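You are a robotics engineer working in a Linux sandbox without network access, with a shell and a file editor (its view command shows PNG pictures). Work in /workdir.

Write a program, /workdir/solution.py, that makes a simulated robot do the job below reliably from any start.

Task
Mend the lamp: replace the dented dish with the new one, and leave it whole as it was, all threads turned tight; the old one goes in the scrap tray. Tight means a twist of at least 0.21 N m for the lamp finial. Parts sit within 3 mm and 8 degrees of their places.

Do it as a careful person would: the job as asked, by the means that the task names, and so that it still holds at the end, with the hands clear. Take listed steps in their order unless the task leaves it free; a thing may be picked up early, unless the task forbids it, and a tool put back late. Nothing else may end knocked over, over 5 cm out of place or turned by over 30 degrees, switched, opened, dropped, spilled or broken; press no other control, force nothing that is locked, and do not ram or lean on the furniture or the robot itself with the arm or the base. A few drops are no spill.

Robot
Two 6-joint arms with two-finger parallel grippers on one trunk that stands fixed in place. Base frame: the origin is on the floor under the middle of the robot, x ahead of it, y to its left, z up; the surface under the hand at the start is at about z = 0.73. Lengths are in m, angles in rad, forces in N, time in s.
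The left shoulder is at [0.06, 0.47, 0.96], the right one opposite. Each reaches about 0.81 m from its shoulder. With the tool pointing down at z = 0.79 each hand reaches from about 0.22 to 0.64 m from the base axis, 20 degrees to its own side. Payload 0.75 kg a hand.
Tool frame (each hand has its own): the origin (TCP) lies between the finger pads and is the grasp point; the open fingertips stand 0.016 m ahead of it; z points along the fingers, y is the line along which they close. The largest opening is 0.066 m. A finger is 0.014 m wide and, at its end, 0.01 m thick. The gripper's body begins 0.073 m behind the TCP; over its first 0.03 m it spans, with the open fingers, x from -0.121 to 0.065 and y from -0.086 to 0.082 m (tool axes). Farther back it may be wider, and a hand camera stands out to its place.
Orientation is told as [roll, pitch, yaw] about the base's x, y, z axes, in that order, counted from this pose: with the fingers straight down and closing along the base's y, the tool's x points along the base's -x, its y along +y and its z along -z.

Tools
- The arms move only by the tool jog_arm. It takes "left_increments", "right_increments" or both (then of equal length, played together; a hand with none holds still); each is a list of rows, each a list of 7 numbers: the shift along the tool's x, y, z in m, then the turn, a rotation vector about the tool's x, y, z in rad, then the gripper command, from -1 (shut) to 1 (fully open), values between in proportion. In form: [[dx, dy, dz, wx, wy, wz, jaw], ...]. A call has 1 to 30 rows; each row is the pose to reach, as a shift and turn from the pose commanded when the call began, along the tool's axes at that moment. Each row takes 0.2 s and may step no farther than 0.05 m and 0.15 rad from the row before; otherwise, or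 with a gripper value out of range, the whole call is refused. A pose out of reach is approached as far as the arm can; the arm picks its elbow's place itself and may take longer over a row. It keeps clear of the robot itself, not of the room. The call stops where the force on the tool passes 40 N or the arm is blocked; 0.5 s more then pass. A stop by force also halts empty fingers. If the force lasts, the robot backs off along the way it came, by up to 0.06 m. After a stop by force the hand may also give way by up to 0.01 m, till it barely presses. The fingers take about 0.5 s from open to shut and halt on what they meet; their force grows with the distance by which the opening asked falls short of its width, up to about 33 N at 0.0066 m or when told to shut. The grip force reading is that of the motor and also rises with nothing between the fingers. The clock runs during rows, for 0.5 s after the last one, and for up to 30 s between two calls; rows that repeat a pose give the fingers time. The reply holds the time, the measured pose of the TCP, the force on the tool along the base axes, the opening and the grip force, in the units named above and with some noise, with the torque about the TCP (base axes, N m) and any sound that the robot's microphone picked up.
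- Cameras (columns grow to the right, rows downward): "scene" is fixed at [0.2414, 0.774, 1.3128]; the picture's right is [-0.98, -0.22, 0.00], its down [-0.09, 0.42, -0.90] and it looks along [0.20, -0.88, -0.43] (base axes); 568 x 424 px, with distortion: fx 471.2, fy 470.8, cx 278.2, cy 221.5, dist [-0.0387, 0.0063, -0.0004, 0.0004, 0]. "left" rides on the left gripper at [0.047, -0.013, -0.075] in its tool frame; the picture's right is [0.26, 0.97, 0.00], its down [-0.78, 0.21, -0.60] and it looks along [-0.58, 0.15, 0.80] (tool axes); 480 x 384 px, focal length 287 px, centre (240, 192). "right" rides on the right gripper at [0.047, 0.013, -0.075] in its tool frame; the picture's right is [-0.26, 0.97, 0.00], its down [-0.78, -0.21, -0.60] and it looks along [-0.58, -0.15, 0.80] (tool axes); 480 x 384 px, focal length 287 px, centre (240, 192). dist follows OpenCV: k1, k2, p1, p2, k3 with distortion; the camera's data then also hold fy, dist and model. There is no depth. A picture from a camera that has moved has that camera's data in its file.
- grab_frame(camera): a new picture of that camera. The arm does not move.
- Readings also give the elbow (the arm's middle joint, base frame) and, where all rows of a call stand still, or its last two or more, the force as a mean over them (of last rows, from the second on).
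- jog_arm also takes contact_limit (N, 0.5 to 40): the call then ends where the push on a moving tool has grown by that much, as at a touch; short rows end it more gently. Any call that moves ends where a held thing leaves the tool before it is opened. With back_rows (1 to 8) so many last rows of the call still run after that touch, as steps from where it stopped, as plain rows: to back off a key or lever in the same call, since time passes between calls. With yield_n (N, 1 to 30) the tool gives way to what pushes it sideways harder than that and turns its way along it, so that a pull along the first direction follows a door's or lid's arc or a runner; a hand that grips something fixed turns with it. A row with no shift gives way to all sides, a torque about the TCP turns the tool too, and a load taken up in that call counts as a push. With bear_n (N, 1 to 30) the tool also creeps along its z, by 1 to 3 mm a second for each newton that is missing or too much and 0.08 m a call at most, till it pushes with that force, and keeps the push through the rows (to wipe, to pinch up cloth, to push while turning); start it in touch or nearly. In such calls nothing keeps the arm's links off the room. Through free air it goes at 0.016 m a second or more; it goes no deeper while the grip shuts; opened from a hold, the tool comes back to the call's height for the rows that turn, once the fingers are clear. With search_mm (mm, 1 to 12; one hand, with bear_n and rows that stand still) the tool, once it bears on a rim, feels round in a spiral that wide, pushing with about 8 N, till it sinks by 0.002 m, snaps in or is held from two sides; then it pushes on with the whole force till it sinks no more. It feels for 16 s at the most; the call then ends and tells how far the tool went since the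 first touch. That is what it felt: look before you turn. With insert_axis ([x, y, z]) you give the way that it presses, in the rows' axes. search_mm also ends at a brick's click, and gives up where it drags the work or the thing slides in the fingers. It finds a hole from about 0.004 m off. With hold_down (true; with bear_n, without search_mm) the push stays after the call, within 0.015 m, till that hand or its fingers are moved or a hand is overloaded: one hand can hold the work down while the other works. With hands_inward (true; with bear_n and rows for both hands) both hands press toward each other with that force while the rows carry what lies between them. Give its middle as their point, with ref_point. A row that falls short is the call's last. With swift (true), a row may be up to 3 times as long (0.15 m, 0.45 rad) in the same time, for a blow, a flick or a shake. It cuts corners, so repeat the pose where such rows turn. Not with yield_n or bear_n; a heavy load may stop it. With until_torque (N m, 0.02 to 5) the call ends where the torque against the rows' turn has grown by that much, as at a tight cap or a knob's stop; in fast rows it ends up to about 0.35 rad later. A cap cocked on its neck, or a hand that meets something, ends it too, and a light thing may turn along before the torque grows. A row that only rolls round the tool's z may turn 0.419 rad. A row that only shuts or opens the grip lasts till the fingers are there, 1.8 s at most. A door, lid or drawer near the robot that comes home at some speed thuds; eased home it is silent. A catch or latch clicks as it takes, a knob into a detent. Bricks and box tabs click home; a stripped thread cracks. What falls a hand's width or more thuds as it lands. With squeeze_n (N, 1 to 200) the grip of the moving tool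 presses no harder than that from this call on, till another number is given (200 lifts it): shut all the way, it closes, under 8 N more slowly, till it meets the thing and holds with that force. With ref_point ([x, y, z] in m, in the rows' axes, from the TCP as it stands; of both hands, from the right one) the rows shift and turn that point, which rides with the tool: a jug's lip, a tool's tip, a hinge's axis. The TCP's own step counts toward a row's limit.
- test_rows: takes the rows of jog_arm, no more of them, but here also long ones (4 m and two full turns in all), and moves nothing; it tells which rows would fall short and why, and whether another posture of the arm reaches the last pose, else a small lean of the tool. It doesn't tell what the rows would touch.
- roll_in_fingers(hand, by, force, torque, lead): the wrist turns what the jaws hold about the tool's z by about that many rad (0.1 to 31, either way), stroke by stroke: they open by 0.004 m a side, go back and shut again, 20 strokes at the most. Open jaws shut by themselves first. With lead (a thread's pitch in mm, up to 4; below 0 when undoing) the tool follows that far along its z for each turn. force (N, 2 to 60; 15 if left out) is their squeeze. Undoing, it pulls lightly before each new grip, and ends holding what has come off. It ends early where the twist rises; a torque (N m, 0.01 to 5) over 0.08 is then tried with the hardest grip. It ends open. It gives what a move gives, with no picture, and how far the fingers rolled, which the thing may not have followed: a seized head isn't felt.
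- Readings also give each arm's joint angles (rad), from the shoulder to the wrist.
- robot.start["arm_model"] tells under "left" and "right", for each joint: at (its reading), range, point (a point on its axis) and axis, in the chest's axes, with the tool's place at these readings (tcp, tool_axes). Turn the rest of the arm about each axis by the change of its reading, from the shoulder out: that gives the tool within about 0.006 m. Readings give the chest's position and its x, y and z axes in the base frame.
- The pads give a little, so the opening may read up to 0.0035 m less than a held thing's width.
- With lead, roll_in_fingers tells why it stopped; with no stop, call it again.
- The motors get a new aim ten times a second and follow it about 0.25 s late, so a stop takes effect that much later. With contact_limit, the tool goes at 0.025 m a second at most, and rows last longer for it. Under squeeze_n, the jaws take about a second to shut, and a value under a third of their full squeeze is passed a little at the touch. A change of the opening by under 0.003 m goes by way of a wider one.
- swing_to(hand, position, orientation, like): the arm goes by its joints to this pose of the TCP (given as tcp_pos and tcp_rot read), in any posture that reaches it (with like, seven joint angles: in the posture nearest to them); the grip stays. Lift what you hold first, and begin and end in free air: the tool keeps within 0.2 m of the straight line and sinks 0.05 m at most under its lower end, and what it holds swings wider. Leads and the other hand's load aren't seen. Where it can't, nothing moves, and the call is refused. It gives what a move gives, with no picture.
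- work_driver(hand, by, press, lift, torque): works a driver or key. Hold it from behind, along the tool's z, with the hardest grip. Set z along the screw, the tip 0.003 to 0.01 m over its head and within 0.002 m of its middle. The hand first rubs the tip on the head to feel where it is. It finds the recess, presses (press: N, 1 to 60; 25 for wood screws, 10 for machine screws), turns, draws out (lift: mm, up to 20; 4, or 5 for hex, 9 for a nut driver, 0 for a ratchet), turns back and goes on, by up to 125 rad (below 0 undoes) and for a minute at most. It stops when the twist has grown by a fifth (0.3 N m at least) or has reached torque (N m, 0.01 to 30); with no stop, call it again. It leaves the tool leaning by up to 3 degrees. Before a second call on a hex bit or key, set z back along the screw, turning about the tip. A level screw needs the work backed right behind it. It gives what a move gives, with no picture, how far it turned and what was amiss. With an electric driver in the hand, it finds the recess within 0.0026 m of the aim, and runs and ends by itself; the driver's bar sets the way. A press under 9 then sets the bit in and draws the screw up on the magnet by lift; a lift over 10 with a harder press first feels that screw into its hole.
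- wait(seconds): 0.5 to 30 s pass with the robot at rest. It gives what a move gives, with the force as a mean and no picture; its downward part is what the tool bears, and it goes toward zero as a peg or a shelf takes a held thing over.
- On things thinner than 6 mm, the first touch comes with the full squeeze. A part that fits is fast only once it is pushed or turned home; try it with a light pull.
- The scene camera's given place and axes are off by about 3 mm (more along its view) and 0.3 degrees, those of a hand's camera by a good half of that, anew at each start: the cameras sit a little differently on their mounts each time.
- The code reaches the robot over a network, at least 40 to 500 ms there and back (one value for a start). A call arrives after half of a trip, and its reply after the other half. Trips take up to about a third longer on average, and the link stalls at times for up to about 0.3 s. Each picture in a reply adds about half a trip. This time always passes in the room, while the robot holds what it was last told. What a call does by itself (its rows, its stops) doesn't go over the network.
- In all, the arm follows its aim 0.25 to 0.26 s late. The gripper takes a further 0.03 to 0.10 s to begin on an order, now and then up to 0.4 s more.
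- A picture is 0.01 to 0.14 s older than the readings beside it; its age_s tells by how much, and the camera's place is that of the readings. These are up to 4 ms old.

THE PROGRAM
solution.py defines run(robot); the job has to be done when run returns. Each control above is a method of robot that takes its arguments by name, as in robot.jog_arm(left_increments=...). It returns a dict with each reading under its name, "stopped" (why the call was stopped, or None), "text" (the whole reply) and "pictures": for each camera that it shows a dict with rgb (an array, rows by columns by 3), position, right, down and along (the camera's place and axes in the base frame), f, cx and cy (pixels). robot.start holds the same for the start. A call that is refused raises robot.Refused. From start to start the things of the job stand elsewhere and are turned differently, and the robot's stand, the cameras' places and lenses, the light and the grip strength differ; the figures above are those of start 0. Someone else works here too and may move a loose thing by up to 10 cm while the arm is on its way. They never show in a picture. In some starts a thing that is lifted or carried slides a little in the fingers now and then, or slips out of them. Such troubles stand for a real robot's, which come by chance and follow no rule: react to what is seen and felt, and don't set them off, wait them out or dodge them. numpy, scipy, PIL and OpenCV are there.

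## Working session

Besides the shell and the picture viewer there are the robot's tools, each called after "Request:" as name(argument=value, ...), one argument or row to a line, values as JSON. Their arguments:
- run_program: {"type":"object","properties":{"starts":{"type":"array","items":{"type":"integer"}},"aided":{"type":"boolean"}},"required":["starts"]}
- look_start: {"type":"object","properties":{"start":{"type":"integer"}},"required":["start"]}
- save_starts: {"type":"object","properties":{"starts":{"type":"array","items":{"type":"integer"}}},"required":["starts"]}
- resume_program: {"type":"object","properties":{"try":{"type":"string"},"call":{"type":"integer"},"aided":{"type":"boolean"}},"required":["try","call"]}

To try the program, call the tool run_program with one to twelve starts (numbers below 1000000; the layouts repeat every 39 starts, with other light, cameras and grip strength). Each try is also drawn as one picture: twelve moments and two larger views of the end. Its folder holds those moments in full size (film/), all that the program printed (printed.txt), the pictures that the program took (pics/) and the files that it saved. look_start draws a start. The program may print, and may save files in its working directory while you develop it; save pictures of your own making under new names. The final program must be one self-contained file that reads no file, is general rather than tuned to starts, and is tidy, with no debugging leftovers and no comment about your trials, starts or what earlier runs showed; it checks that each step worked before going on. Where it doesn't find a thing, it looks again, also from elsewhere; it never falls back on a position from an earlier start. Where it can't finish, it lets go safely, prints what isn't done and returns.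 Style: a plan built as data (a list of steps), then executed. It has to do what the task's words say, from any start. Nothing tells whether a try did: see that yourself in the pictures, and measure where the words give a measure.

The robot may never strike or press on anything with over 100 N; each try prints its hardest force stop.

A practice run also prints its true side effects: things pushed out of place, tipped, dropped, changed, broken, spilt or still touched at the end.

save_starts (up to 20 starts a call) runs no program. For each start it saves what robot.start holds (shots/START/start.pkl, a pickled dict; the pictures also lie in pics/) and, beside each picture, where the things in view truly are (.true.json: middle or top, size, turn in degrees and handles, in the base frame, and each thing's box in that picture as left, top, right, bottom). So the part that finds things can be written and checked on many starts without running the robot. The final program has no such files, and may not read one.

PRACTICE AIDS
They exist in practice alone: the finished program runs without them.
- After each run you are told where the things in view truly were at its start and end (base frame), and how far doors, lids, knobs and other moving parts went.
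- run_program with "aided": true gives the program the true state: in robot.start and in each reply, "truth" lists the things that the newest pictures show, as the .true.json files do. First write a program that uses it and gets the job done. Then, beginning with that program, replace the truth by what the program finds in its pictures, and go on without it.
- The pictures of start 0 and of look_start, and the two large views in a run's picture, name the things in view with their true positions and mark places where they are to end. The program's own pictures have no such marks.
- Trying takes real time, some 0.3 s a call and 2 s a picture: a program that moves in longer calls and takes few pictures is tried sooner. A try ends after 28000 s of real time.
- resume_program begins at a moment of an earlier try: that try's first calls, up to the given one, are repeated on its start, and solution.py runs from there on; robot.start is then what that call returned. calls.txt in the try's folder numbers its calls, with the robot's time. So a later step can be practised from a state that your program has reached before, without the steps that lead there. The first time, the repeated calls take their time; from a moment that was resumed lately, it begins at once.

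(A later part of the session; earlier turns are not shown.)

```bash
cd /workdir/dev; cat src/e_job.py
```

```text
# ---------------------------------------------------------------- what is where

CELL = 0.005
GRID = np.stack(np.meshgrid(np.arange(0.1, 0.85, CELL), np.arange(-0.7, 0.6, CELL), [0.0], indexing='ij'), -1)[:, :, 0]
# Hand poses for an overview (x, y to the arm's own side, z, outward lean), and for waiting.
OVERVIEWS = [(0.25, 0.17, 1.17, -0.12), (0.35, 0.17, 1.17, 0.12), (0.3, 0.34, 1.15, 0.0), (0.43, 0.14, 1.1, 0.2)]
REST = (0.27, 0.42, 1.12, 0.0)
# Radius and height of the patch that a standing thing makes on the red board.
PATCH = {'lamp': (0.057, 0.005), 'tray': (0.08, 0.02), 'new dish': (0.052, 0.022), 'dented dish': (0.052, 0.022),
         'short stem': (0.018, 0.02), 'collar': (0.021, 0.015), 'finial': (0.017, 0.02)}
# What a fit needs in a search of the whole board: score, on_red and merit.
CONVINCING = {'lamp': (0.45, 0.0, 30), 'tray': (0.62, 0.45, 25), 'new dish': (0.45, 0.2, 25), 'dented dish': (0.4, 0.0, 25),
              'short stem': (0.55, 0.4, 15), 'collar': (0.55, 0.4, 15), 'finial': (0.55, 0.4, 15)}
SURE = 0.45           # the score that a fit needs near a known place
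HEADINGS = np.arange(30) * TURN / 30
THREAD = 6.0 * TURN   # of the finial, from tight to free


def hand_pose(p, heading, lean):
    """Fingers down, leaning toward the heading, and closing across it."""
    return Pose(p, euler('ZY', [heading, np.pi - lean]))


def cheapest(choices, costs, what):
    if not np.isfinite(np.min(costs, initial=np.inf)):
        raise Trouble(f'there is no way to {what}')
    return choices[int(np.argmin(costs))]


def disc(radius):
    size = 2 * round(radius / CELL) + 1
    return cv2.getStructuringElement(cv2.MORPH_ELLIPSE, (size, size)).astype(np.float32)


class Bench:
    """The two arms, and what their cameras have shown."""

    def __init__(self, robot):
        self.left, self.right = self.arms = Arm(robot, 'left'), Arm(robot, 'right')
        self.stack = ['foot', 'long stem', 'dented dish', 'short stem', 'collar', 'finial']
        self.at = {}                                  # the lamp, the tray and the loose parts
        self.bare = np.zeros(GRID.shape[:2], bool)    # where the board was seen
        self.yaws = {}                                # how each part was turned on the lamp
        self.undone = 0.0                             # how far the finial is unscrewed

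    def other(self, arm):
        return self.right if arm is self.left else self.left

    def model(self, name):
        if name != 'lamp':
            return model_of(name)
        return [(shape, self.level(part)) for part in self.stack for shape in SHAPES[part]]

    def level(self, part):
        return PARTS[part].seat + (part == 'finial') * np.clip(self.undone, 0, THREAD) / TURN * PITCH

    def seat(self, part):
        return self.at['lamp'] + self.level(part) * UP

    def home(self, part):
        """The thing that a part belongs to just now, and the part's own pose."""
        return ('lamp', self.seat(part)) if part in self.stack else (part, self.at[part])

    def solids(self, ignore=None):
        """Rows of point and radius on all that stands on the board, and on the card behind it."""
        clouds = [np.zeros((0, 3))] + [pose(cloud_of(self.model(name))) for name, pose in self.at.items() if name != ignore]
        if self.bare.any():
            far_edge = GRID[self.bare][:, 0].max()
            clouds.append([[far_edge + 0.01 + 0.5 * z, y, BOARD + z]
                           for y in np.arange(-0.6, 0.5, 0.05) for z in np.arange(0, 0.3, 0.04)])
        return np.pad(np.vstack(clouds), ((0, 0), (0, 1)))

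    def travel(self, arm, goal):
        other = np.pad(self.other(arm).body(), ((0, 0), (0, 1)), constant_values=0.045)
        arm.travel(goal, np.r_[self.solids(), other])

    def fit(self, picture, name, guess, shift, aim, any_yaw=False):
        """Fits a standing thing near the guess."""
        model = self.model(name)
        kinds = [type(shape) for shape, _ in model]
        period = SPOUTS if Bowl in kinds else TURN / 4 if Tray in kinds else 0.0
        yaws = np.arange(6) * period / 6 if any_yaw and period else [0.0]
        spread = uncertainty(guess, picture.tool.p, shift, spin=0.08 if period else 0.002, aim=aim)
        priors = [upright(guess.p, guess.yaw + yaw) for yaw in yaws]
        fits = [picture.search(model, priors, spread, 4000 if len(priors) == 1 else 1500)]
        if fits[0].score > 0.3 and any(shape in SHAPES['dented dish'][1:] for shape, _ in model):
            for k in range(1, 5):
                pose = fits[0].pose @ upright([0, 0, 0], k * SPOUTS)
                fits.append(picture.refine(model, pose, upright(guess.p, pose.yaw), spread, ((4, 3, 2), (2, 2))))
        return best_of(fits)

    def level_hand(self, arm, picture, fit):
        """A thing stands upright, so what lean it seems to have is the hand's. Returns its true pose."""
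        level = turn_onto(fit.pose.z, UP)
        arm.true_turn = level @ arm.true_turn
        picture.tool, picture.camera = (pose.turned(level, picture.tool.p) for pose in (picture.tool, picture.camera))
        return fit.pose.turned(level, picture.tool.p)

    def accept(self, arm, picture, name, fit):
        self.at[name] = self.level_hand(arm, picture, fit)
        arm.turns[name] = arm.true_turn

    def look(self, arm, name, picture=None, near=False):
        """Looks for a thing at its known place, and notes exactly where it is."""
        picture, fits = picture or arm.picture(), []
        for shift, aim, any_yaw in [(0.003, 0.012, False)] * near + [(0.012, 0.035, False), (0.02, 0.035, True)]:
            fits.append(self.fit(picture, name, self.at[name], [shift, shift, min(shift, 0.006)], aim, any_yaw))
            if fits[-1].score > SURE and fits[-1].count >= 40:
                break
        else:
            fits = [fit for fit in fits if fit.score > 0.36 and fit.merit > 40]
        if fits:
            self.accept(arm, picture, name, best_of(fits))
        return bool(fits)

    def top_view(self, picture, height):
        """The picture laid on a level plane: where it shows red, and where it shows anything."""
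        uv = picture.project(GRID + height * UP)
        return sample(picture.red, uv), picture.shows(uv).astype(np.float32)

    def spot(self, picture, name):
        """Searches a whole picture for a thing that stands on the board. Returns its fit, or None."""
        radius, height = PATCH[name]
        red, seen = self.top_view(picture, BOARD + height)

        def share(image, inner, outer):
            total = [cv2.filter2D(x, -1, disc(outer)) - (inner > 0) * cv2.filter2D(x, -1, disc(inner))
                     for x in (image * seen, seen)]
            return total[0] / (total[1] + 0.1 * disc(outer).sum())

        likely = share(1 - red, 0, 0.85 * radius) * share(red, 1.15 * radius, 1.15 * radius + 0.02)
        for other, pose in self.at.items():
            if other not in (name, 'tray') and name != 'tray':
                likely[norm((GRID - pose.p)[..., :2]) < PATCH[other][0]] = 0
        fits = []
        for _ in range(3):
            place = GRID.reshape(-1, 3)[likely.argmax()]
            if likely.max() < 0.2:
                break
            likely[norm(GRID - place) < radius] = 0
            fit = self.fit(picture, name, upright(place + BOARD * UP), [0.008, 0.008, 0.006], 0.035, any_yaw=True)
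            if all(np.greater((fit.score, fit.on_red, fit.merit), CONVINCING[name])):
                fits.append(fit)
        return best_of(fits) if fits else None

    def overlook(self, arm, name):
        """A pose from which the hand's camera has the whole of a low thing in view."""
        aim = arm.mount(0.27 * unit(np.array([0, -0.28, 1])))
        hands = [hand_pose([0, 0, 0], heading, lean) for lean in (0.0, 0.2, 0.4) for heading in HEADINGS]
        poses = [hand + (self.at[name].p - hand(aim)) for hand in hands]
        costs = arm.strain(poses, self.solids()) + 3 * (1 + np.array([hand.z[2] for hand in hands]))
        return cheapest(poses, costs, f'look at the {name}')

    def go_to(self, arm, view):
        x, y, z, lean = view
        goal = arm.within_reach(hand_pose([x, np.sign(arm.shoulder[1]) * y, z], 0.0, lean))
        if norm(goal.p - arm.tool.p) > 0.02:
            self.travel(arm, goal)

    def call(self, arm):
        """Makes room for this arm."""
        self.go_to(self.other(arm), REST)
        return arm

    def nearest(self, place):
        """The arm nearer to a place; the right one in doubt, as it has more room for parts."""
        left, right = (norm(place - arm.shoulder) for arm in self.arms)
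        return self.left if left < right - 0.025 else self.right

    def sight(self, arm, name):
        """Searches a new picture for a thing, and notes where it is."""
        picture = arm.picture()
        fit = self.spot(picture, name)
        if fit:
            self.accept(arm, picture, name, fit)
        return bool(fit)

    def find(self, arm, name):
        """Searches for a thing that is not where it was, from one viewpoint after another."""
        if self.sight(arm, name):
            return
        for seeker in (arm, self.other(arm)):
            for view in OVERVIEWS:
                self.go_to(seeker, view)
                if self.sight(seeker, name):
                    self.call(arm)
                    return
            self.go_to(seeker, REST)
        raise Trouble(f'the {name} is nowhere to be seen')

    def calibrate(self, arm, picture):
        """Finds the camera's true place on the hand from the fingers in its picture."""
        fit = picture.search([(Fingers(), 0.0)], [picture.tool], np.eye(6) * 0.002 ** 2)
        if fit.score > SURE:
            arm.mount = fit.pose.inv @ picture.camera
            picture.camera = picture.tool @ arm.mount

    def survey(self):
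        """Finds the lamp, the new dish, the tray and the free parts of the board."""
        merits = {'lamp': 0, 'tray': 0, 'new dish': 0}
        for arm in self.arms:
            arm.move(arm.tool + max(1.1 - arm.tool.p[2], 0.005) * UP)
        for arm in sorted(self.arms, key=lambda arm: abs(arm.tool.p[1])):
            if abs(arm.tool.p[1]) < 0.17:
                self.go_to(arm, OVERVIEWS[0])
        for number, view in enumerate(OVERVIEWS):
            for arm in self.arms:
                self.go_to(arm, view)
                picture = arm.picture(covered=False)
                self.calibrate(arm, picture)
                picture.cover_fingers(OPEN)
                for name in merits:
                    fit = self.spot(picture, name)
                    if fit and fit.merit > merits[name]:
                        merits[name] = fit.merit
                        self.accept(arm, picture, name, fit)
                    elif fit:
                        self.level_hand(arm, picture, fit)
                red, seen = self.top_view(picture, BOARD)
                self.bare |= cv2.morphologyEx(np.uint8(red * seen > 0.6), cv2.MORPH_OPEN, np.uint8(disc(0.01))) > 0
            if number and all(merits.values()):
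                return
        raise Trouble('not found: ' + ', '.join(name for name in merits if not merits[name]))
```

```bash
cd /workdir/dev; cat src/f_handle.py
```

```text
# ---------------------------------------------------------------- taking and placing a part

LEANS = np.arange(0, 0.95, 0.1)
LIGHT, CARRY, FIRM = 10, 20, 60     # squeeze, N


def grip_pose(part, base, heading, lean):
    """The hand's pose when it holds a part that stands at base."""
    pose = hand_pose(base.p + (PARTS[part].grip + 0.005 * np.sin(lean)) * UP, heading, lean)
    return pose + -PARTS[part].ahead * pose.z


class Handler(Bench):
    """An end of a part's way is given as (thing that it lies on or in, the part's pose there)."""

    def headroom(self, part, thing):
        """How far a part has to rise to be clear of its place."""
        return ROD_TIP + 0.008 - self.level(part) if thing == 'lamp' else 0.03

    def stand_off(self, arm, part, thing, grip):
        """The pose behind a grip from which the hand looks, and to which it draws back."""
        height = PARTS[part].height
        top = max(height, ROD_TIP - self.level(part)) if thing == 'lamp' else height + 0.04 * (thing == 'tray')
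        return arm.within_reach(grip + (PARTS[part].grip + PARTS[part].ahead - top - 0.045) * grip.z)

    def grip_costs(self, arm, part, end, lean, headings=HEADINGS):
        thing, base = end
        solids, grips = self.solids(thing), [grip_pose(part, base, heading, lean) for heading in headings]
        costs = arm.strain(grips, solids) + arm.strain([grip + self.headroom(part, thing) * UP for grip in grips], solids)
        for k in np.flatnonzero(np.isfinite(costs)):
            costs[k] += 0.3 * arm.strain([self.stand_off(arm, part, thing, grips[k])], solids)[0]
        return costs

    def best_way(self, part, ends, arms, leans=LEANS):
        """A part keeps its lean in the fingers, so the arm and lean have to suit all ends of its way."""
        ways = [(arm, lean) for arm in arms for lean in leans]
        costs = [2 * lean + sum(self.grip_costs(arm, part, end, lean).min() for end in ends) for arm, lean in ways]
        return cheapest(ways, costs, f'carry the {part}')

    def carrier(self, part, end, arms, leans=LEANS):
        """The arm that takes the part to this end. If none can, the part is first put within reach."""
        try:
            arm = self.best_way(part, [self.home(part), end], arms, leans)[0]
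        except Trouble:
            arm = self.best_way(part, [end], arms, leans)[0]
            giver = self.call(self.best_way(part, [self.home(part)], self.arms)[0])
            self.take(giver, part)
            self.park(giver, arm)
        return self.call(arm)

    def visit(self, arm, thing, viewpoint):
        """Goes to look at a thing, until it is where the viewpoint was chosen for."""
        arm.recall(thing)
        for _ in range(5):
            before = self.at[thing].p
            self.travel(arm, viewpoint())
            if not self.look(arm, thing):
                self.find(arm, thing)
            elif norm(self.at[thing].p - before) < 0.012:
                return
        raise Trouble(f'the {thing} could not be made out')

    def centre(self, arm, part, heading, lean):
        """With the open fingers round a part, looks once more and sets them exactly."""
        thing, before = self.home(part)
        if not self.look(arm, thing, near=True) or norm(self.home(part)[1].p - before.p) > 0.012:
            raise Trouble(f'the {part} is not between the fingers')
        arm.settle(grip_pose(part, self.home(part)[1], heading, lean),
                   (0.0005, 0.001, 0.002) if thing == 'lamp' and part == 'finial' else (0.001, 0.001, 0.0015))

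    def reach_for(self, arm, part, choose):
        """Brings the open fingers round a part; choose() gives the heading and lean for its present place."""
        thing, way = self.home(part)[0], []

        def viewpoint():
            way[:] = choose()
            return self.stand_off(arm, part, thing, grip_pose(part, self.home(part)[1], *way))

        self.visit(arm, thing, viewpoint)
        if PARTS[part].opening < OPEN:
            arm.open(PARTS[part].opening)
        arm.move(grip_pose(part, self.home(part)[1], *way))
        self.centre(arm, part, *way)

    def grasp(self, arm, part, squeeze):
        width = arm.shut(squeeze)
        if abs(width - PARTS[part].width) > 0.004:
            raise Trouble(f'the fingers shut on {width:.3f} m, not on the {part}')

    def lift(self, arm, part):
        """Raises the gripped part clear of its place, and makes sure that it came along."""
        thing, base = self.home(part)
        arm.load, arm.load_pose = part, arm.tool.inv @ base
        arm.load_pose.p[1] = 0.0
        if thing == 'lamp':
            self.yaws.setdefault(self.stack.pop(), base.yaw)
        else:
            del self.at[part]
        arm.move(arm.tool + (self.headroom(part, thing) + 0.012) * UP, pace=0.3)
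        self.check_hold(arm)

    def take(self, arm, part, ends=(), leans=LEANS, turn=None):
        """Picks a part up with a lean that suits these ends too; a dish at this turn from a spout."""
        def choose():
            lean = self.best_way(part, [self.home(part), *ends], [arm], leans)[1]
            headings = HEADINGS if turn is None else self.at[part].yaw + turn + SPOUTS * np.arange(5)
            return cheapest(headings, self.grip_costs(arm, part, self.home(part), lean, headings), f'take the {part}'), lean

        self.reach_for(arm, part, choose)
        self.grasp(arm, part, CARRY)
        self.lift(arm, part)

    def check_hold(self, arm):
        """Finds how the part sits in the fingers. Returns the picture, with the hand and the part covered."""
        part = arm.load
        if arm.read('width') < 0.01:
            raise Dropped(f'the {part} slipped out of the fingers')
        picture = arm.picture(covered=False)
        if 'dish' in part:
            picture.cover_fingers(arm.read('width'))
        axes = np.kron(np.eye(2), arm.tool.R)
        same, slid = (picture.search(model_of(part), [arm.tool @ arm.load_pose], axes @ np.diag(spread) ** 2 @ axes.T)
                      for spread in ([0.0015, 0.0007, 0.0015, 0.015, 0.02, 0.02], [0.005, 0.0007, 0.005, 0.015, 0.18, 0.06]))
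        fit = slid if slid.score > same.score + 0.06 else same
        if fit.score < 0.3:
            raise Trouble(f'the {part} cannot be made out in the fingers')
        arm.load_pose = arm.tool.inv @ fit.pose
        arm.cover_hand(picture)
        return picture

    def holding(self, arm, place, yaw):
        """The hand's pose that has the held part upright at this place."""
        return upright(place, yaw) @ arm.load_pose.inv

    def put_costs(self, arm, place, yaws, ignore=None):
        solids = self.solids(ignore)
        return sum(arm.strain([self.holding(arm, place + rise * UP, yaw) for yaw in yaws], solids) for rise in (0, 0.08))

    def height_over(self, arm, place):
        return arm.tool(arm.load_pose.p)[2] - place[2]

    def let_go(self, arm, thing):
        """Opens the fingers and draws them back from the part."""
        part, arm.load = arm.load, None
        arm.open(PARTS[part].opening)
        arm.move(self.stand_off(arm, part, thing, arm.tool))
        if PARTS[part].opening < OPEN:
            arm.open()

    def lower(self, arm, place):
        """Lowers the held part until it rests, which has to be at about the height of this place."""
        for _ in range(2):
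            arm.press_down(3, max(self.height_over(arm, place), 0) + 0.014)
            if self.height_over(arm, place) < 0.004:
                break
        if abs(self.height_over(arm, place)) > 0.01:
            raise Trouble(f'the {arm.load} ends {self.height_over(arm, place):.3f} m above its place')

    def set_down(self, arm, place, yaw):
        """Stands the held part on what is below it, at about this place."""
        part = arm.load
        arm.settle(self.holding(arm, place + 0.014 * UP, yaw), 0.003)
        self.lower(arm, place)
        self.at[part] = upright(arm.tool(arm.load_pose.p), yaw)
        self.let_go(arm, part)
        if not self.look(arm, part, near=True):
            self.at.pop(part)
            raise Trouble(f'the {part} does not stand where it was put')

    def room(self, part):
        """For each cell of the board, how much of it would stay free round the part."""
        return cv2.distanceTransform(np.uint8(self.bare), cv2.DIST_L2, 5) * CELL - PATCH[part][0]

    def free_places(self, part, arms):
        """Places on the board for a part, within reach of these arms, the best first."""
        def short_of(space, least, ample):
            return np.where(space < least, np.inf, 25 * np.maximum(ample - space, 0))

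        costs = short_of(self.room(part), 0.015, 0.05) + 2 * norm((GRID - self.at['lamp'].p)[..., :2])
        for name, pose in self.at.items():
            away = np.linalg.norm((GRID - pose.p)[..., :2], 6 if name == 'tray' else 2, -1) - PATCH[name][0] - PATCH[part][0]
            costs += short_of(away, 0.025, 0.06 if name == 'tray' else 0.1 if name == 'lamp' else 0.08)
        if 'dish' not in part:
            costs += 30 * np.maximum(0.1 - np.abs(GRID[..., 1]), 0)     # the middle stays free for a hand-over
        for arm in arms:
            costs += short_of(0.68 - norm((GRID - arm.shoulder)[..., :2]), 0, 0.12)
        for _ in range(25):
            cost, place = costs.min(), GRID.reshape(-1, 3)[costs.argmin()]
            if np.isfinite(cost):
                costs[norm(GRID - place) < 0.03] = np.inf
                yield cost, place + self.at['lamp'].p[2] * UP

    def park(self, arm, taker):
        """Stands the held part on a free place of the board that the taker reaches too."""
        part, yaws = arm.load, HEADINGS[::2]
        for _ in range(5):
            choices, costs = [], []
            for cost, place in self.free_places(part, {arm, taker}):
                if cost < min(costs, default=np.inf):
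                    choices += [(place, yaw) for yaw in yaws]
                    costs += list(cost + self.put_costs(arm, place, yaws))
            place, yaw = cheapest(choices, costs, f'put the {part} down')
            self.travel(arm, self.holding(arm, place + 0.08 * UP, yaw))
            red, seen = self.top_view(self.check_hold(arm), place[2])
            away = norm((GRID - place)[..., :2])
            seen = (seen > 0) & (away < 0.12)
            self.bare[seen] = cv2.blur(red, (2, 2))[seen] > 0.25
            if self.room(part).flat[away.argmin()] >= 0.015:
                return self.set_down(arm, place, yaw)
        raise Trouble(f'there is no room for the {part}')

    def onto_rod(self, arm, yaws):
        """Brings the held part over the rod's tip, with the first of these yaws that suits the arm, and gets
        the rod into its bore. The hand first stands a little aside, where its camera sees the rod."""
        part = arm.load
        arm.recall('lamp')

        def tip():
            return self.at['lamp'].p + ROD_TIP * UP

        def over(gap, yaw):
            return self.holding(arm, tip() + gap * UP, yaw)

        costs = arm.strain([over(0.004, yaw) for yaw in yaws], self.solids('lamp')) + 0.2 * np.arange(len(yaws))
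        yaw = cheapest(yaws, costs, f'bring the {part} over the rod')
        for attempt in range(3):
            view = over(0.028, yaw)
            view = arm.within_reach(view + -0.02 * ('dish' not in part) * view.R[:, 0] * [1, 1, 0])
            if attempt:
                arm.move(arm.tool + 0.02 * UP)
            self.travel(arm, view)
            picture = self.check_hold(arm)
            if 'dish' not in part and not self.look(arm, 'lamp', picture, near=True):
                raise Trouble('the lamp is not under the hand')
            arm.move(over(0.014, yaw))
            arm.settle(over(0.005, yaw), (0.001, 0.001, 0.002))
            arm.press_down(3, 0.01)
            if self.height_over(arm, tip()) > -0.005:
                arm.press_down(3, 0.008, search_mm=3 if part == 'finial' else 5)
            if self.height_over(arm, tip()) < -0.005 or part == 'finial':
                return yaw
        raise Trouble(f'the {part} does not go onto the rod')

    def is_seated(self, arm, part):
        """Whether a new picture shows the lamp with this part on top or without it. The stack follows."""
        picture, fits = arm.picture(), []
        below = [name for name in self.stack if name != part]
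        for self.stack in (below, below + [part]):
            fits.append(self.fit(picture, 'lamp', self.at['lamp'], [0.006, 0.006, 0.004], 0.025, any_yaw='dish' in part))
        seated = bool(fits[1].merit > fits[0].merit)
        self.stack = below + [part] * seated
        if fits[seated].score > SURE:
            self.accept(arm, picture, 'lamp', fits[seated])
        return seated

    def free_hand(self, arm):
        """Takes the hand out of where a step broke off: straight up with a part, backward without."""
        if arm.load and arm.read('width') > 0.01:
            rise = BOARD + ROD_TIP + 0.03 - arm.tool(arm.load_pose.p)[2]
            arm.move(arm.tool + np.clip(rise, 0.01, 0.12) * UP, pace=0.3)
            return
        arm.load = None
        arm.open(min(OPEN, arm.read('width') + 0.026))
        if arm.tool.p[2] < BOARD + 0.29:
            arm.move(arm.tool + -0.075 * arm.tool.z)
        arm.open()

    def locate(self, part):
        """Finds a part that has gone astray: back on the lamp, or standing on the board."""
        arm, seat = self.call(self.nearest(self.at['lamp'].p)), ('lamp', self.seat(part))
        lean = self.best_way(part, [seat], [arm])[1]
        heading = cheapest(HEADINGS, self.grip_costs(arm, part, seat, lean), 'look at the lamp')
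        arm.recall('lamp')
        self.travel(arm, self.stand_off(arm, part, 'lamp', grip_pose(part, seat[1], heading, lean)))
        fits_next = abs(PARTS[part].seat - PARTS[self.stack[-1]].seat - PARTS[self.stack[-1]].height) < MM
        if not (fits_next and self.is_seated(arm, part)):
            self.find(arm, part)

    def empty_hands(self):
        for arm in self.arms:
            self.free_hand(arm)
        for arm in self.arms:
            if arm.load:
                self.park(arm, arm)

    def recover(self):
        """After a failed step: leaves the hands empty and clear, and every part at a known place."""
        self.empty_hands()
        if all(name in self.at for name in ('lamp', 'tray')):
            for part in PARTS:
                if part not in self.stack and part not in self.at:
                    self.locate(part)
```

```bash
cd /workdir/dev; cat src/g_steps.py; cat harness.py
```

```text
# ---------------------------------------------------------------- the steps of the job

# Twist as read, N m. TIGHT is the 0.21 asked plus the wrist's friction and noise; the pads slip at about AMPLE.
SNUG, TIGHT, AMPLE = 0.12, 0.255, 0.31


class Job(Handler):
    def __init__(self, robot):
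        super().__init__(robot)
        self.spouts = 0.0       # which way the dented dish pointed

    def turner(self):
        return self.call(self.nearest(self.at['lamp'].p))

    def finial_grip(self, arm):
        """The least lean with which the hand can turn the finial, and the headings at a stroke's two ends."""
        base, out = self.at['lamp'] + (ROD_TIP + 0.006) * UP, arm.heading_to(self.at['lamp'].p)
        for lean, swing in [(0.0, 2.75)] + [(lean, 0.8) for lean in np.arange(0.12, 0.8, 0.04)]:
            if all(arm.reaches(grip_pose('finial', base, out + side * swing, lean), 0.01) for side in (-1, 0, 1)):
                return lean, out - swing, out + swing
        raise Trouble('the finial is out of reach')

    def swing(self, arm, by, lean, **options):
        """Turns the hand about the lamp's axis, anticlockwise from above. Returns why it stopped."""
        if not lean:
            return arm.roll(-by, **options)
        start, axis = arm.tool, self.at['lamp'].p
        angles = np.linspace(0, by, int(abs(by) / 0.08) + 2)[1:]
        return arm.follow([arm.solve(start.turned(rot(angle * UP), axis))[0] for angle in angles], **options)

    def heading(self, arm, middle):
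        return middle + wrap(bearing(arm.tool.R[:, 1]) - TURN / 4 - middle)

    def round_finial(self, arm):
        """Brings the open fingers round the finial. Returns the lean and the ends of a stroke."""
        way = []

        def choose():
            way[:] = self.finial_grip(arm)
            return np.mean(way[1:]), way[0]

        self.reach_for(arm, 'finial', choose)
        return way

    def regrip(self, arm, heading, way, squeeze):
        """Swings the open fingers to this heading and grips the finial there."""
        lean, middle = way[0], np.mean(way[1:])
        self.swing(arm, heading - self.heading(arm, middle), lean)
        self.centre(arm, 'finial', heading, lean)
        self.grasp(arm, 'finial', squeeze)

    def unscrew(self, arm):
        """Unscrews the finial, stroke by stroke, and lifts it off with a grip too light to lift the lamp."""
        lean, first, last = way = self.round_finial(arm)
        for _ in range(3 * (not self.undone)):
            self.regrip(arm, first, way, FIRM)
            arm.press_down(8, 0.01)
            self.swing(arm, 1.2, lean, **arm.pressing(8))
            self.undone = 1.2 * (arm.twist() > -1.5 * SNUG)
            arm.open()
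            if self.undone:
                break
        if not self.undone:
            raise Trouble('the finial does not come loose')
        left = max(THREAD + 1.5 - self.undone, TURN / 2)
        strokes = int(np.ceil(left / (last - first)))
        for stroke in range(strokes):
            if stroke:
                arm.open()
            self.regrip(arm, first, way, CARRY)
            self.swing(arm, left / strokes, lean)
            self.undone += left / strokes
        arm.shut(LIGHT)
        self.lift(arm, 'finial')
        arm.shut(CARRY)

    def set_aside(self, part):
        """Takes the top part off the lamp and stands it on the board."""
        if part in self.stack:
            arm = self.turner()
            self.unscrew(arm) if part == 'finial' else self.take(arm, part)
            self.park(arm, arm)

    def in_tray(self, part):
        return part in self.at and np.abs(self.at['tray'].inv(self.at[part].p)).max() < 0.025

    def scrap(self, part):
        """Takes the top part off the lamp and lays it in the tray."""
        if part in self.stack:
            self.spouts = self.at['lamp'].yaw
        arm = self.carrier(part, ('tray', self.at['tray']), self.arms)
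        self.visit(arm, 'tray', lambda: self.overlook(arm, 'tray'))
        if self.in_tray(part):
            return
        self.take(arm, part, [('tray', self.at['tray'])])
        arm.recall('tray')
        place = self.at['tray'].p + 0.004 * UP
        yaw = cheapest(HEADINGS, self.put_costs(arm, place, HEADINGS, 'tray'), 'reach the tray')
        self.travel(arm, self.holding(arm, place + 0.08 * UP, yaw))
        self.check_hold(arm)
        self.set_down(arm, place, yaw)
        self.visit(arm, 'tray', lambda: self.overlook(arm, 'tray'))
        if not self.look(arm, part) or not self.in_tray(part):
            raise Trouble(f'the {part} does not lie in the tray')

    def fetch_dish(self, arm, part):
        """Takes the dish so that its spouts can point as the old ones did. The dish will hide the lamp,
        so the hand first looks at the rod from where it will hold the dish."""
        way = []

        def viewpoint():
            costs = [2 * lean + self.grip_costs(arm, part, ('lamp', self.seat(part)), lean, self.spouts + HEADINGS)
                     + np.tile(self.grip_costs(arm, part, self.home(part), lean, self.at[part].yaw + HEADINGS)
                               .reshape(5, -1).min(0), 5) for lean in LEANS]
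            way[:] = cheapest([(self.spouts + turn, lean) for lean in LEANS for turn in HEADINGS], np.ravel(costs),
                              f'bring the {part} to the lamp')
            return arm.within_reach(grip_pose(part, self.at['lamp'] + (ROD_TIP + 0.04) * UP, *way))

        self.visit(arm, 'lamp', viewpoint)
        arm.move(grip_pose(part, self.at['lamp'] + (ROD_TIP + 0.004) * UP, *way))
        self.look(arm, 'lamp', near=True)
        self.take(arm, part, leans=way[1:], turn=way[0] - self.spouts)

    def points_right(self):
        return abs(wrap(self.at['lamp'].yaw - self.spouts, SPOUTS)) < 0.12

    def fit_on(self, part):
        """Takes a part from the board and slides it down the rod."""
        dish = 'dish' in part
        if part in self.stack and (not dish or self.points_right()):
            return
        self.set_aside(part)
        end = 'lamp', self.seat(part)
        arm = self.carrier(part, end, self.arms)
        self.fetch_dish(arm, part) if dish else self.take(arm, part, [end])
        turns = np.array(sorted(wrap(HEADINGS), key=abs))
        yaw = self.onto_rod(arm, self.spouts + turns[np.abs(wrap(turns, SPOUTS)) < 0.01] if dish else self.yaws[part] + turns)
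        arm.move(arm.tool + min(0.006 - self.height_over(arm, self.seat(part).p), 0) * UP, pace=0.3)
        self.lower(arm, self.seat(part).p)
        if dish:
            self.at['lamp'] = upright(self.at['lamp'].p, yaw)
        self.let_go(arm, 'lamp')
        if not self.is_seated(arm, part) or dish and not self.points_right():
            raise Trouble(f'the {part} does not sit in its place')

    def screw_on(self):
        """Sets the finial on the rod and turns it down until it is snug."""
        arm = self.turner()
        lean, first, last = way = self.finial_grip(arm)
        if 'finial' in self.stack:
            lean, first, last = way = self.round_finial(arm)
            self.regrip(arm, last, way, CARRY)
        else:
            self.take(self.carrier('finial', ('lamp', self.seat('finial')), [arm], [lean]), 'finial', leans=[lean])
            turn = (arm.tool @ arm.load_pose).yaw - self.heading(arm, 0)
            self.onto_rod(arm, np.array([last + turn]))
            self.stack.append('finial')
            arm.load, self.undone = None, THREAD
        while self.undone > -2 * TURN:
            before = self.heading(arm, np.mean(way[1:]))
            stopped = self.swing(arm, first - before, lean, until_torque=SNUG, **arm.pressing(3))
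            self.undone += self.heading(arm, np.mean(way[1:])) - before
            snug = self.undone < 1.5 * TURN and (stopped or arm.twist() > SNUG)
            arm.open()
            if snug:
                self.undone = 0.0
                arm.move(self.stand_off(arm, 'finial', 'lamp', arm.tool))
                return
            self.regrip(arm, last, way, CARRY)
        raise Trouble('the finial turns without coming to its seat')

    def tighten(self):
        """Turns the finial on in small steps, pressing so that the foot stays, until the twist is ample or
        stays high enough while the pads slip."""
        arm = self.turner()
        lean, first, last = way = self.round_finial(arm)
        for press in (9, 15, 5, 12):
            self.regrip(arm, np.mean(way[1:]) + 0.5, way, FIRM)
            arm.press_down(press, 0.01)
            twists = [0.0, 0.0]
            while len(twists) < 9 and np.mean(twists[-3:]) < AMPLE:
                self.swing(arm, -0.12, lean, **arm.pressing(press))
                twists.append(arm.twist())
            arm.open()
            if np.mean(twists[-3:]) > AMPLE or np.mean(twists[-5:]) > TIGHT:
                arm.move(self.stand_off(arm, 'finial', 'lamp', arm.tool))
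                return
        raise Trouble('the finial does not get tight')

    def withdraw(self):
        for arm in self.arms:
            self.go_to(arm, REST)


PLAN = [
    ('find the lamp, the new dish and the tray', Job.survey),
    ('unscrew the finial', Job.set_aside, 'finial'),
    ('take off the collar', Job.set_aside, 'collar'),
    ('take off the short stem', Job.set_aside, 'short stem'),
    ('lay the dented dish in the tray', Job.scrap, 'dented dish'),
    ('put on the new dish', Job.fit_on, 'new dish'),
    ('put on the short stem', Job.fit_on, 'short stem'),
    ('put on the collar', Job.fit_on, 'collar'),
    ('screw on the finial', Job.screw_on),
    ('tighten the finial', Job.tighten),
    ('take the hands away', Job.withdraw),
]
TRIES = 5


def attempt(robot, name, *actions):
    """Runs the actions in turn. Tells whether they all worked."""
    try:
        for action in actions:
            action()
    except (Trouble, robot.Refused) as trouble:
        print(f'Could not {name}: {trouble}')
        return False
    return True


def run(robot):
    job = Job(robot)
    for number, (name, step, *arguments) in enumerate(PLAN):
        action = partial(step, job, *arguments)
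        if not any(attempt(robot, name, *[job.recover] * bool(k), action) for k in range(TRIES)):
            attempt(robot, 'let go', job.empty_hands, job.withdraw)
            print('Not done: ' + '; '.join(name for name, *_ in PLAN[number:]))
            return
    print('The lamp is mended.')
"""dev only: logs replies, pictures and fits"""
import sys,os,pickle,time,traceback; sys.path.insert(0,'/workdir/dev')
import numpy as np,cv2
np.set_printoptions(precision=1,suppress=True,linewidth=200)
LOG=[];T={};S={'n':0,'t':0,'pic':0}
OUT=[]
def say(*a):
    if not OUT: OUT.append(open('dev.txt','a'))
    print('%3d %5.0f'%(S['n'],S['t']),*a,flush=True,file=OUT[0])
class Spy:
    def __init__(s,robot): s._r=robot;s.start=robot.start;s.Refused=robot.Refused;s.note(robot.start)
    def note(s,r):
        S['t']=r.get('time_s',S['t'])
        for t in r.get('truth',[]):
            if 'centre' in t:
                o=T.get(t['name'])
                if o and t['name'] in('lamp foot','scrap tray') and np.linalg.norm(np.subtract(o['centre'],t['centre']))>.01: say('TRUTH MOVED',t['name'],o['centre'],t['centre'])
                T[t['name']]=t
    def __getattr__(s,k):
        f=getattr(s._r,k)
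        def g(**kw):
            r=f(**kw);S['n']+=1;s.note(r)
            LOG.append((S['n'],k,kw,{a:b for a,b in r.items() if a!='pictures'}))
            if k=='grab_frame': S['pic']=S['n']
            if r.get('stopped'): say('STOP',r['stopped'][:110])
            ex=[l for l in r['text'].split('\n') if not l.startswith(('left_','right_','chest','time_s','left joints','right joints','taken','stopped','truth','head pan'))]
            if ex and k!='grab_frame': say('TEXT',str(ex)[:200])
            return r
        return g
FITS=[]
def draw(P,model,pose,txt=''):
    im=P.rgb[:,:,::-1].copy();im[P.free==0]=im[P.free==0]//2+np.array([50,0,0],'u1')
    F=P.outline(model,pose,4.0)
    if len(F):
        _,uv,_=P.lines(F,pose)
        for u in uv[np.abs(uv).max(1)<1000]: cv2.circle(im,tuple(np.round(u*8).astype(int)),4,(0,255,0),-1,cv2.LINE_AA,3)
    cv2.putText(im,txt,(3,378),0,.5,(0,255,255),1);return im
def install(sol):
    os.makedirs('fits',exist_ok=True)
    orig=sol.Picture.search
    def label(model):
        return '+'.join(next((n for n,v in sol.SHAPES.items() if any(x is sh for x in v)),'fingers')[:6] for sh,_ in model if not isinstance(sh,sol.Bowl)).replace(' ','')
    def search(P,model,priors,spread,*a,**k):
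        t=time.time();fit=orig(P,model,priors,spread,*a,**k);lab=label(model)
        desc=[(next(((n,i) for n,v in sol.SHAPES.items() for i,x in enumerate(v) if x is sh),None),lv) for sh,lv in model]
        FITS.append(dict(pic=S['pic'],model=desc,tool=(P.tool.p,P.tool.R),camera=(P.camera.p,P.camera.R),priors=[(p.p,p.R) for p in priors],spread=spread,fit=(fit.pose.p,fit.pose.R,fit.score,fit.count),free=cv2.imencode('.png',P.free)[1],truth=dict(T)))
        if fit.score>.3: cv2.imwrite('fits/%03d_%03d_%s.jpg'%(S['pic'],len(FITS),lab),draw(P,model,fit.pose,'%d %s %.2f %d'%(S['pic'],lab,fit.score,fit.count)))
        if fit.score>.4 or len(priors)==1: say('  fit',lab,'%.2f'%fit.score,fit.count,'d',(fit.pose.p-priors[0].p)*1000,np.degrees(sol.rotvec(fit.pose.R@priors[0].R.T)),'%.1fs'%(time.time()-t))
        return fit
    sol.Picture.search=search
    acc=sol.Job.accept
    N={'lamp':('lamp foot',.1015),'tray':('scrap tray',.012),'new dish':('dish',.02),'dented dish':('dented dish',.02),'short stem':('short stem',.018),'collar':('lotus collar',.009),'finial':('lamp finial',.026)}
    def accept(job,arm,picture,name,fit):
        acc(job,arm,picture,name,fit);t=T.get(N[name][0])
        say(' seen',arm.side[0],name,(job.at[name].p*1000).round(1),'err',(job.at[name].p+[0,0,N[name][1]]-t['centre'])*1000 if t else None,'E',np.degrees(sol.rotvec(arm.true_turn)))
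    sol.Job.accept=accept
def finish(job=None):
    pickle.dump((LOG,FITS),open('log.pkl','wb'))
    if job is not None: cv2.imwrite('bare.png',job.bare[::-1,::-1].astype('u1')*255)

def save_state(job):
    os.makedirs('state',exist_ok=True)
    keep=[(a,a.robot,a.reply) for a in job.arms]
    for a in job.arms: a.robot=None;a.reply={k:v for k,v in a.reply.items() if k!='pictures'}
    pickle.dump(job,open('state/%03d.pkl'%S['n'],'wb'))
    for a,r,rep in keep: a.robot=r;a.reply=rep
def load_state(path,robot):
    job=pickle.load(open(path,'rb'))
    for a in job.arms: a.robot=robot
    return job
```

```bash
cd /workdir; ls runs | tail -20; cat runs/022_start35/printed.txt | head -30; grep -n -v "  fit" runs/022_start35/dev.txt | tail -70
```

```text
016_start7
017_start0
018_start0
018_start1
018_start2
018_start8
019_start0
019_start4
020_start0
020_start4
021_start0
021_start3
022_start12
022_start2
022_start22
022_start3
022_start35
022_start5
022_start8
022_start9
174 Could not lay the dented dish in the tray: there is no way to put the dented dish down
200 Could not lay the dented dish in the tray: there is no way to put the dented dish down
224 Could not lay the dented dish in the tray: there is no way to put the dented dish down
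248 Could not lay the dented dish in the tray: there is no way to put the dented dish down
270 Could not lay the dented dish in the tray: there is no way to put the dented dish down
273 Could not let go: the dented dish slipped out of the fingers
273 Not done: lay the dented dish in the tray; put on the new dish; put on the short stem; put on the collar; screw on the finial; tighten the finial; take the hands away
1:  0     0 ===== find the lamp, the new dish and the tray
6:  4     7  seen l tray [465.2 212.3 735.2] err [ 3.2 26.3 -9.8] E [-1.8 -0.3  0. ]
11:  6    16  seen r new dish [ 306.7 -287.   740.1] err [-36.3  42.   -4.9] E [-0.6 -2.3  0. ]
15:  8    25  seen l lamp [ 488.2 -122.1  746.7] err [14.2 23.9  1.2] E [-1.6 -1.7 -0. ]
18:  8    25  seen l tray [466.7 208.  736.5] err [ 4.7 22.  -8.5] E [-1.2 -1.4 -0. ]
22: 10    35  seen r lamp [ 464.4 -136.   743.6] err [-9.6 10.  -1.9] E [-4.9 -4.   0.1]
26: 10    35 ===== unscrew the finial
28: 13    51  seen r lamp [ 472.  -146.   749.3] err [-2.  -0.   3.8] E [-7.7 -4.3  0.2]
30: 15    55  seen r lamp [ 472.4 -146.4  750.8] err [-1.6 -0.4  5.3] E [-7.9 -4.1  0.2]
32: 17    59  seen r lamp [ 471.4 -144.5  750.6] err [-2.6  1.5  5.1] E [-8.2 -4.   0.2]
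34: 24    72  seen r lamp [ 470.4 -144.8  751. ] err [-3.6  1.2  5.5] E [-8.6 -4.   0.2]
36: 34    87  seen r lamp [ 470.6 -144.7  751. ] err [-3.4  1.3  5.5] E [-8.6 -4.   0.2]
38: 44   109  seen r lamp [ 470.5 -144.8  751.3] err [-3.5  1.2  5.8] E [-8.6 -4.   0.2]
40: 55   132  seen r lamp [ 470.  -144.7  751.2] err [-4.   1.3  5.7] E [-8.6 -4.   0.2]
42: 63   150  seen r lamp [ 466.9 -145.1  750.9] err [-3.1  0.9  5.4] E [-8.5 -4.1  0.2]
44: 72   170  seen r lamp [ 464.3 -144.6  750.9] err [-3.7  1.4  5.4] E [-8.5 -4.1  0.2]
46: 80   188  seen r lamp [ 464.1 -144.7  751.2] err [-3.9  1.3  5.7] E [-8.5 -4.2  0.2]
48: 87   205  seen r lamp [ 462.  -144.6  751.2] err [-4.   1.4  5.7] E [-8.5 -4.2  0.2]
54:106   249  seen r finial [ 484.4 -340.7  747.7] err [5.4 0.3 2.7] E [-8.5 -2.9  0.3]
55:106   249 ===== take off the collar
57:108   256  seen r lamp [ 461.5 -144.4  750.7] err [-3.5  1.6  5.2] E [-8.1 -4.4  0.2]
59:110   260  seen r lamp [ 461.6 -144.1  751.2] err [-3.4  1.9  5.7] E [-8.1 -4.1  0.2]
65:128   298  seen r collar [297.3 -98.2 751. ] err [-2.7  0.8  6. ] E [-7.5 -4.1  0.2]
66:128   298 ===== take off the short stem
68:131   310  seen r lamp [ 461.5 -144.9  750.9] err [-3.5  1.1  5.4] E [-8.3 -4.2  0.2]
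70:133   314  seen r lamp [ 461.8 -144.2  751.7] err [-3.2  1.8  6.2] E [-8.2 -3.8  0.2]
78:152   354  seen r short stem [ 374.8 -411.4  745.3] err [ 8.8 -0.4  0.3] E [-8.2 -3.3  0.3]
79:152   354 ===== lay the dented dish in the tray
81:154   365  seen r lamp [ 460.7 -144.6  750.5] err [-4.3  1.4  5. ] E [-8.3 -4.   0.2]
83:157   370  seen r lamp [ 461.8 -144.5  751.3] err [-3.2  1.5  5.8] E [-8.1 -3.6  0.2]
92:174   406 PRINT Could not lay the dented dish in the tray: there is no way to put the dented dish down
93:174   406 ===== lay the dented dish in the tray
97:188   440  seen r dented dish [ 544.8 -249.8  750. ] err [ 0.8 -0.8  5. ] E [-8.5 -2.   0.4]
99:190   447  seen r dented dish [ 543.6 -249.8  749.9] err [-0.4 -0.8  4.9] E [-8.8 -1.8  0.4]
101:193   451  seen r dented dish [ 544.6 -250.5  750.1] err [ 0.6 -1.5  5.1] E [-8.2 -1.5  0.4]
104:200   464 PRINT Could not lay the dented dish in the tray: there is no way to put the dented dish down
105:200   464 ===== lay the dented dish in the tray
109:213   490  seen r dented dish [ 543.  -250.5  749.5] err [ 0.  -1.5  4.5] E [-8.5 -1.6  0.4]
111:215   499  seen r dented dish [ 542.7 -250.2  749.8] err [-0.3 -1.2  4.8] E [-8.7 -1.8  0.4]
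113:218   504  seen r dented dish [ 543.4 -250.8  749.9] err [ 0.4 -1.8  4.9] E [-8.2 -1.6  0.4]
116:224   515 PRINT Could not lay the dented dish in the tray: there is no way to put the dented dish down
117:224   515 ===== lay the dented dish in the tray
121:237   540  seen r dented dish [ 541.8 -252.1  749.2] err [-0.2 -1.1  4.2] E [-8.5 -1.7  0.4]
123:239   549  seen r dented dish [ 541.9 -251.9  749.9] err [-0.1 -0.9  4.9] E [-8.7 -1.9  0.4]
125:242   554  seen r dented dish [ 542.8 -252.5  750. ] err [ 0.8 -1.5  5. ] E [-8.2 -1.7  0.4]
128:248   565 PRINT Could not lay the dented dish in the tray: there is no way to put the dented dish down
129:248   565 ===== lay the dented dish in the tray
133:261   591  seen r dented dish [ 542.1 -251.4  749.6] err [ 0.1 -1.4  4.6] E [-8.4 -1.7  0.4]
135:263   600  seen r dented dish [ 542.2 -250.9  749.7] err [ 0.2 -0.9  4.7] E [-8.6 -1.9  0.4]
137:266   604  seen r dented dish [ 542.7 -251.7  749.9] err [ 0.7 -1.7  4.9] E [-8.  -1.6  0.4]
140:270   612 PRINT Could not lay the dented dish in the tray: there is no way to put the dented dish down
141:270   612 ===== let go
142:273   618 STOP stopped in row 13 (right hand): the held thing left the tool; the commanded pose is now the measured one
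143:273   618 PRINT Could not let go: the dented dish slipped out of the fingers
144:273   618 PRINT Not done: lay the dented dish in the tray; put on the new dish; put on the short stem; put on the collar; screw on the finial; tighten the finial; take the hands away
```

```bash
cd /workdir; cat runs/022_start2/printed.txt | head -30; tail -120 runs/022_start2/dev.txt | head -80
```

```text
169 Could not put on the new dish: the lamp could not be made out
198 Could not put on the new dish: the lamp could not be made out
227 Could not put on the new dish: the lamp could not be made out
256 Could not put on the new dish: the lamp could not be made out
285 Could not put on the new dish: the lamp could not be made out
290 Not done: put on the new dish; put on the short stem; put on the collar; screw on the finial; tighten the finial; take the hands away
215   501   fit foot+foot+longs 0.11 238 d [-50.7   4.8 -33.7] [-1.   6.7  2.2] 0.4s
215   501   fit foot+foot+longs 0.21 203 d [ 20.5 -25.   -1.5] [-1.3 -0.9 -3. ] 0.4s
217   508   fit foot+foot+longs 0.71 119 d [-2.1  2.7  4.9] [0.1 0.1 0.3] 0.4s
217   508   fit foot+foot+longs 0.20 192 d [-31.4  13.8 -15.6] [ 3.   2.5 -1.4] 0.4s
217   508   fit foot+foot+longs 0.27 81 d [ 17.5 -16.6  14.3] [-1.6 -2.3 -0.3] 0.2s
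217   508  seen r lamp [328.3 106.9 749.4] err [22.3  0.9  3.9] E [-0.2 -2.5 -0. ]
219   515   fit foot+foot+longs 0.02 11 d [0.1 0.2 0. ] [ 0. -0.  0.] 0.6s
219   515   fit foot+foot+longs 0.06 8 d [ 1.2 -3.2 -0.1] [-0. -0. -0.] 0.8s
220   515   fit foot+foot+longs 0.19 264 d [-18.8   9.3  11.4] [2.3 2.1 0.8] 0.3s
220   515   fit foot+foot+longs 0.11 237 d [16.7 29.4 28.4] [ 4.  -2.9  0.7] 0.4s
220   515   fit foot+foot+longs 0.15 152 d [-12.6 -35.2 -36.3] [-5.1  0.4  1.4] 0.3s
222   522   fit foot+foot+longs 0.72 131 d [-1.9 -3.2  4.7] [-0.1  0.   0.1] 0.5s
222   522   fit foot+foot+longs 0.18 187 d [-30.3  14.4 -13.5] [ 2.6  3.  -0.8] 0.4s
222   522   fit foot+foot+longs 0.24 85 d [ 15.5 -17.6  13.6] [-1.6 -2.1 -0.4] 0.3s
222   522  seen r lamp [328.5 107.5 750.3] err [22.5  1.5  4.8] E [-0.1 -2.6 -0. ]
224   528   fit foot+foot+longs 0.04 13 d [ 0.  -0.2 -0. ] [-0. -0. -0.] 0.7s
224   528   fit foot+foot+longs 0.03 5 d [-3.3 -1.5 -0.2] [-0.  0. -0.] 0.5s
225   528   fit foot+foot+longs 0.20 270 d [-18.9   5.3  11.5] [2.4 1.1 1.2] 0.3s
225   528   fit foot+foot+longs 0.20 188 d [ 32.1 -58.8 -15.4] [-5.1 -0.8 -5.4] 0.4s
227   534   fit foot+foot+longs 0.70 138 d [-1.5 -7.4  5.2] [-0.1 -0.2  0.1] 0.5s
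227   534   fit foot+foot+longs 0.19 186 d [-29.4  14.7 -15.3] [ 2.8  2.9 -1. ] 0.3s
227   534   fit foot+foot+longs 0.21 84 d [ 10.  -20.7  12.8] [-2.  -1.4 -0.5] 0.3s
227   534  seen r lamp [327.2 108.3 750.4] err [21.2  2.3  4.9] E [ 0.  -2.4 -0. ]
227   534 PRINT Could not put on the new dish: the lamp could not be made out
227   534 ===== put on the new dish
233   546   fit foot+foot+longs 0.04 6 d [ 0.6 -1.4 -0.1] [-0. -0.  0.] 1.0s
233   546   fit foot+foot+longs 0.06 6 d [ 0.1 -1.1 -0. ] [-0.  0.  0.] 0.5s
234   546   fit foot+foot+longs 0.17 266 d [-17.9   7.3   9.5] [2.4 2.3 0.5] 0.8s
234   546   fit foot+foot+longs 0.10 236 d [-52.1   7.1 -29.9] [-0.4  7.1  2.2] 0.4s
234   546   fit foot+foot+longs 0.19 191 d [ 20.8 -24.4  -3.1] [-1.5 -0.8 -2.8] 0.3s
236   553   fit foot+foot+longs 0.71 125 d [-3.   3.2  6.4] [0.1 0.2 0.3] 0.6s
236   553   fit foot+foot+longs 0.20 189 d [-30.7  14.3 -15.5] [ 2.5  3.  -0.7] 0.3s
236   553   fit foot+foot+longs 0.22 85 d [  9.8 -19.9  12.2] [-2.  -1.3 -0.4] 0.4s
236   553  seen r lamp [328.1 107.2 750.9] err [22.1  1.2  5.4] E [-0.1 -2.6 -0. ]
238   559   fit foot+foot+longs 0.07 15 d [ 1.  -0.3  0. ] [-0. -0.  0.] 1.1s
238   559   fit foot+foot+longs 0.08 15 d [ 1.  -0.1  0. ] [ 0. -0.  0.] 0.8s
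239   559   fit foot+foot+longs 0.17 278 d [-22.8  10.   10.7] [2.8 2.  1.3] 0.5s
239   559   fit foot+foot+longs 0.23 181 d [ 33.5 -61.5 -17.4] [-6.  -1.  -5.3] 0.5s
239   559   fit foot+foot+longs 0.13 155 d [-11.2 -33.5 -39.3] [-5.6  0.3  1.2] 0.3s
241   566   fit foot+foot+longs 0.71 142 d [-2.1  2.6  4.7] [ 0.2 -0.2  0.4] 0.4s
241   566   fit foot+foot+longs 0.18 188 d [-59.1  17.2 -25.5] [1.4 6.7 0.7] 0.5s
241   566   fit foot+foot+longs 0.22 82 d [ 12.  -16.8  11.7] [-1.8 -1.3 -0.1] 0.4s
241   566  seen r lamp [326.5 105.8 748.2] err [20.5 -0.2  2.7] E [-0.3 -2.4 -0. ]
243   572   fit foot+foot+longs 0.02 15 d [-0.5  0.1 -0.1] [ 0.  0. -0.] 0.8s
243   572   fit foot+foot+longs 0.01 13 d [-2.8 -2.  -0.2] [-0.  0. -0.] 0.7s
244   572   fit foot+foot+longs 0.19 270 d [-18.6  14.1  10. ] [2.8 1.7 1.1] 0.5s
244   572   fit foot+foot+longs 0.13 239 d [-52.8  14.  -29.2] [0.3 7.2 2.5] 0.3s
244   572   fit foot+foot+longs 0.09 111 d [6.9 1.7 3.3] [ 0.3  0.3 -0.9] 0.3s
246   579   fit foot+foot+longs 0.71 138 d [-3.2 -4.2  3.2] [-0.1  0.3 -0. ] 0.3s
246   579   fit foot+foot+longs 0.20 186 d [-32.1  11.5 -15.3] [ 2.2  3.5 -0.8] 0.2s
246   579   fit foot+foot+longs 0.25 85 d [ 12.2 -19.   12.8] [-1.7 -1.8 -0.6] 0.3s
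246   579  seen r lamp [329.  106.3 748.9] err [23.   0.3  3.4] E [-0.3 -2.7 -0. ]
248   585   fit foot+foot+longs 0.02 9 d [ 3.  -1.   0.1] [-0.  -0.1  0. ] 0.8s
248   585   fit foot+foot+longs 0.00 4 d [-0.1  0.7  0. ] [0. 0. 0.] 0.6s
249   585   fit foot+foot+longs 0.18 260 d [-22.1  10.6   8.9] [2.3 1.6 1.5] 0.6s
249   585   fit foot+foot+longs 0.19 180 d [ 30.7 -59.  -14.4] [-4.5 -0.5 -5.7] 0.9s
249   585   fit foot+foot+longs 0.15 152 d [-12.9 -36.7 -36.5] [-5.  -0.9  2.2] 0.5s
251   592   fit foot+foot+longs 0.70 131 d [-1.6 -4.2  3.7] [-0.2 -0.   0.1] 0.3s
251   592   fit foot+foot+longs 0.16 191 d [-56.1  15.1 -22.6] [1.3 5.9 0.4] 0.3s
251   592   fit foot+foot+longs 0.24 82 d [ 12.  -19.6  13.4] [-1.8 -1.7 -0.6] 0.3s
251   592  seen r lamp [328.1 107.2 749.6] err [22.1  1.2  4.1] E [-0.1 -2.6 -0. ]
253   599   fit foot+foot+longs 0.06 6 d [ 0.1 -0.9 -0.1] [-0. -0. -0.] 0.8s
253   599   fit foot+foot+longs 0.05 6 d [ 0.6 -1.  -0. ] [-0. -0. -0.] 0.6s
254   599   fit foot+foot+longs 0.20 266 d [-18.1   5.6  10.9] [2.5 2.  0.5] 0.5s
254   599   fit foot+foot+longs 0.20 187 d [ 31.5 -58.7 -14.9] [-4.7 -0.7 -5.5] 0.5s
254   599   fit foot+foot+longs 0.17 266 d [-6.4 55.8 20.8] [7.1 0.6 1.4] 0.4s
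256   606   fit foot+foot+longs 0.71 125 d [-1.4  2.3  5.6] [ 0.  -0.2  0.4] 0.3s
256   606   fit foot+foot+longs 0.22 189 d [-28.8  13.8 -14.7] [ 2.8  3.  -1.1] 0.3s
256   606   fit foot+foot+longs 0.25 87 d [ 16.2 -21.6  15.7] [-1.8 -2.4 -0.8] 0.3s
256   606  seen r lamp [327.4 107.1 750.3] err [21.4  1.1  4.8] E [-0.1 -2.5 -0. ]
256   606 PRINT Could not put on the new dish: the lamp could not be made out
256   606 ===== put on the new dish
262   617   fit foot+foot+longs 0.17 31 d [15.1 19.7  4. ] [ 0.8 -0.4  0. ] 0.7s
262   617   fit foot+foot+longs 0.03 3 d [-1.4  1.  -0. ] [0. 0. 0.] 0.6s
263   617   fit foot+foot+longs 0.17 254 d [-19.3   6.4   8.8] [2.4 1.  1.3] 0.4s
263   617   fit foot+foot+longs 0.09 238 d [-50.6  11.5 -32.1] [-0.5  6.5  2.6] 0.4s
263   617   fit foot+foot+longs 0.19 194 d [ 19.3 -19.7  -0.2] [-1.2 -1.  -2.3] 0.4s
265   624   fit foot+foot+longs 0.69 116 d [-2.   3.   2.4] [ 0.2  0.5 -0.1] 0.5s
265   624   fit foot+foot+longs 0.17 194 d [-32.9  12.6 -14.3] [ 1.9  2.9 -0.5] 0.5s
265   624   fit foot+foot+longs 0.25 85 d [ 15.7 -17.9  14.1] [-1.6 -2.1 -0.4] 0.7s
```

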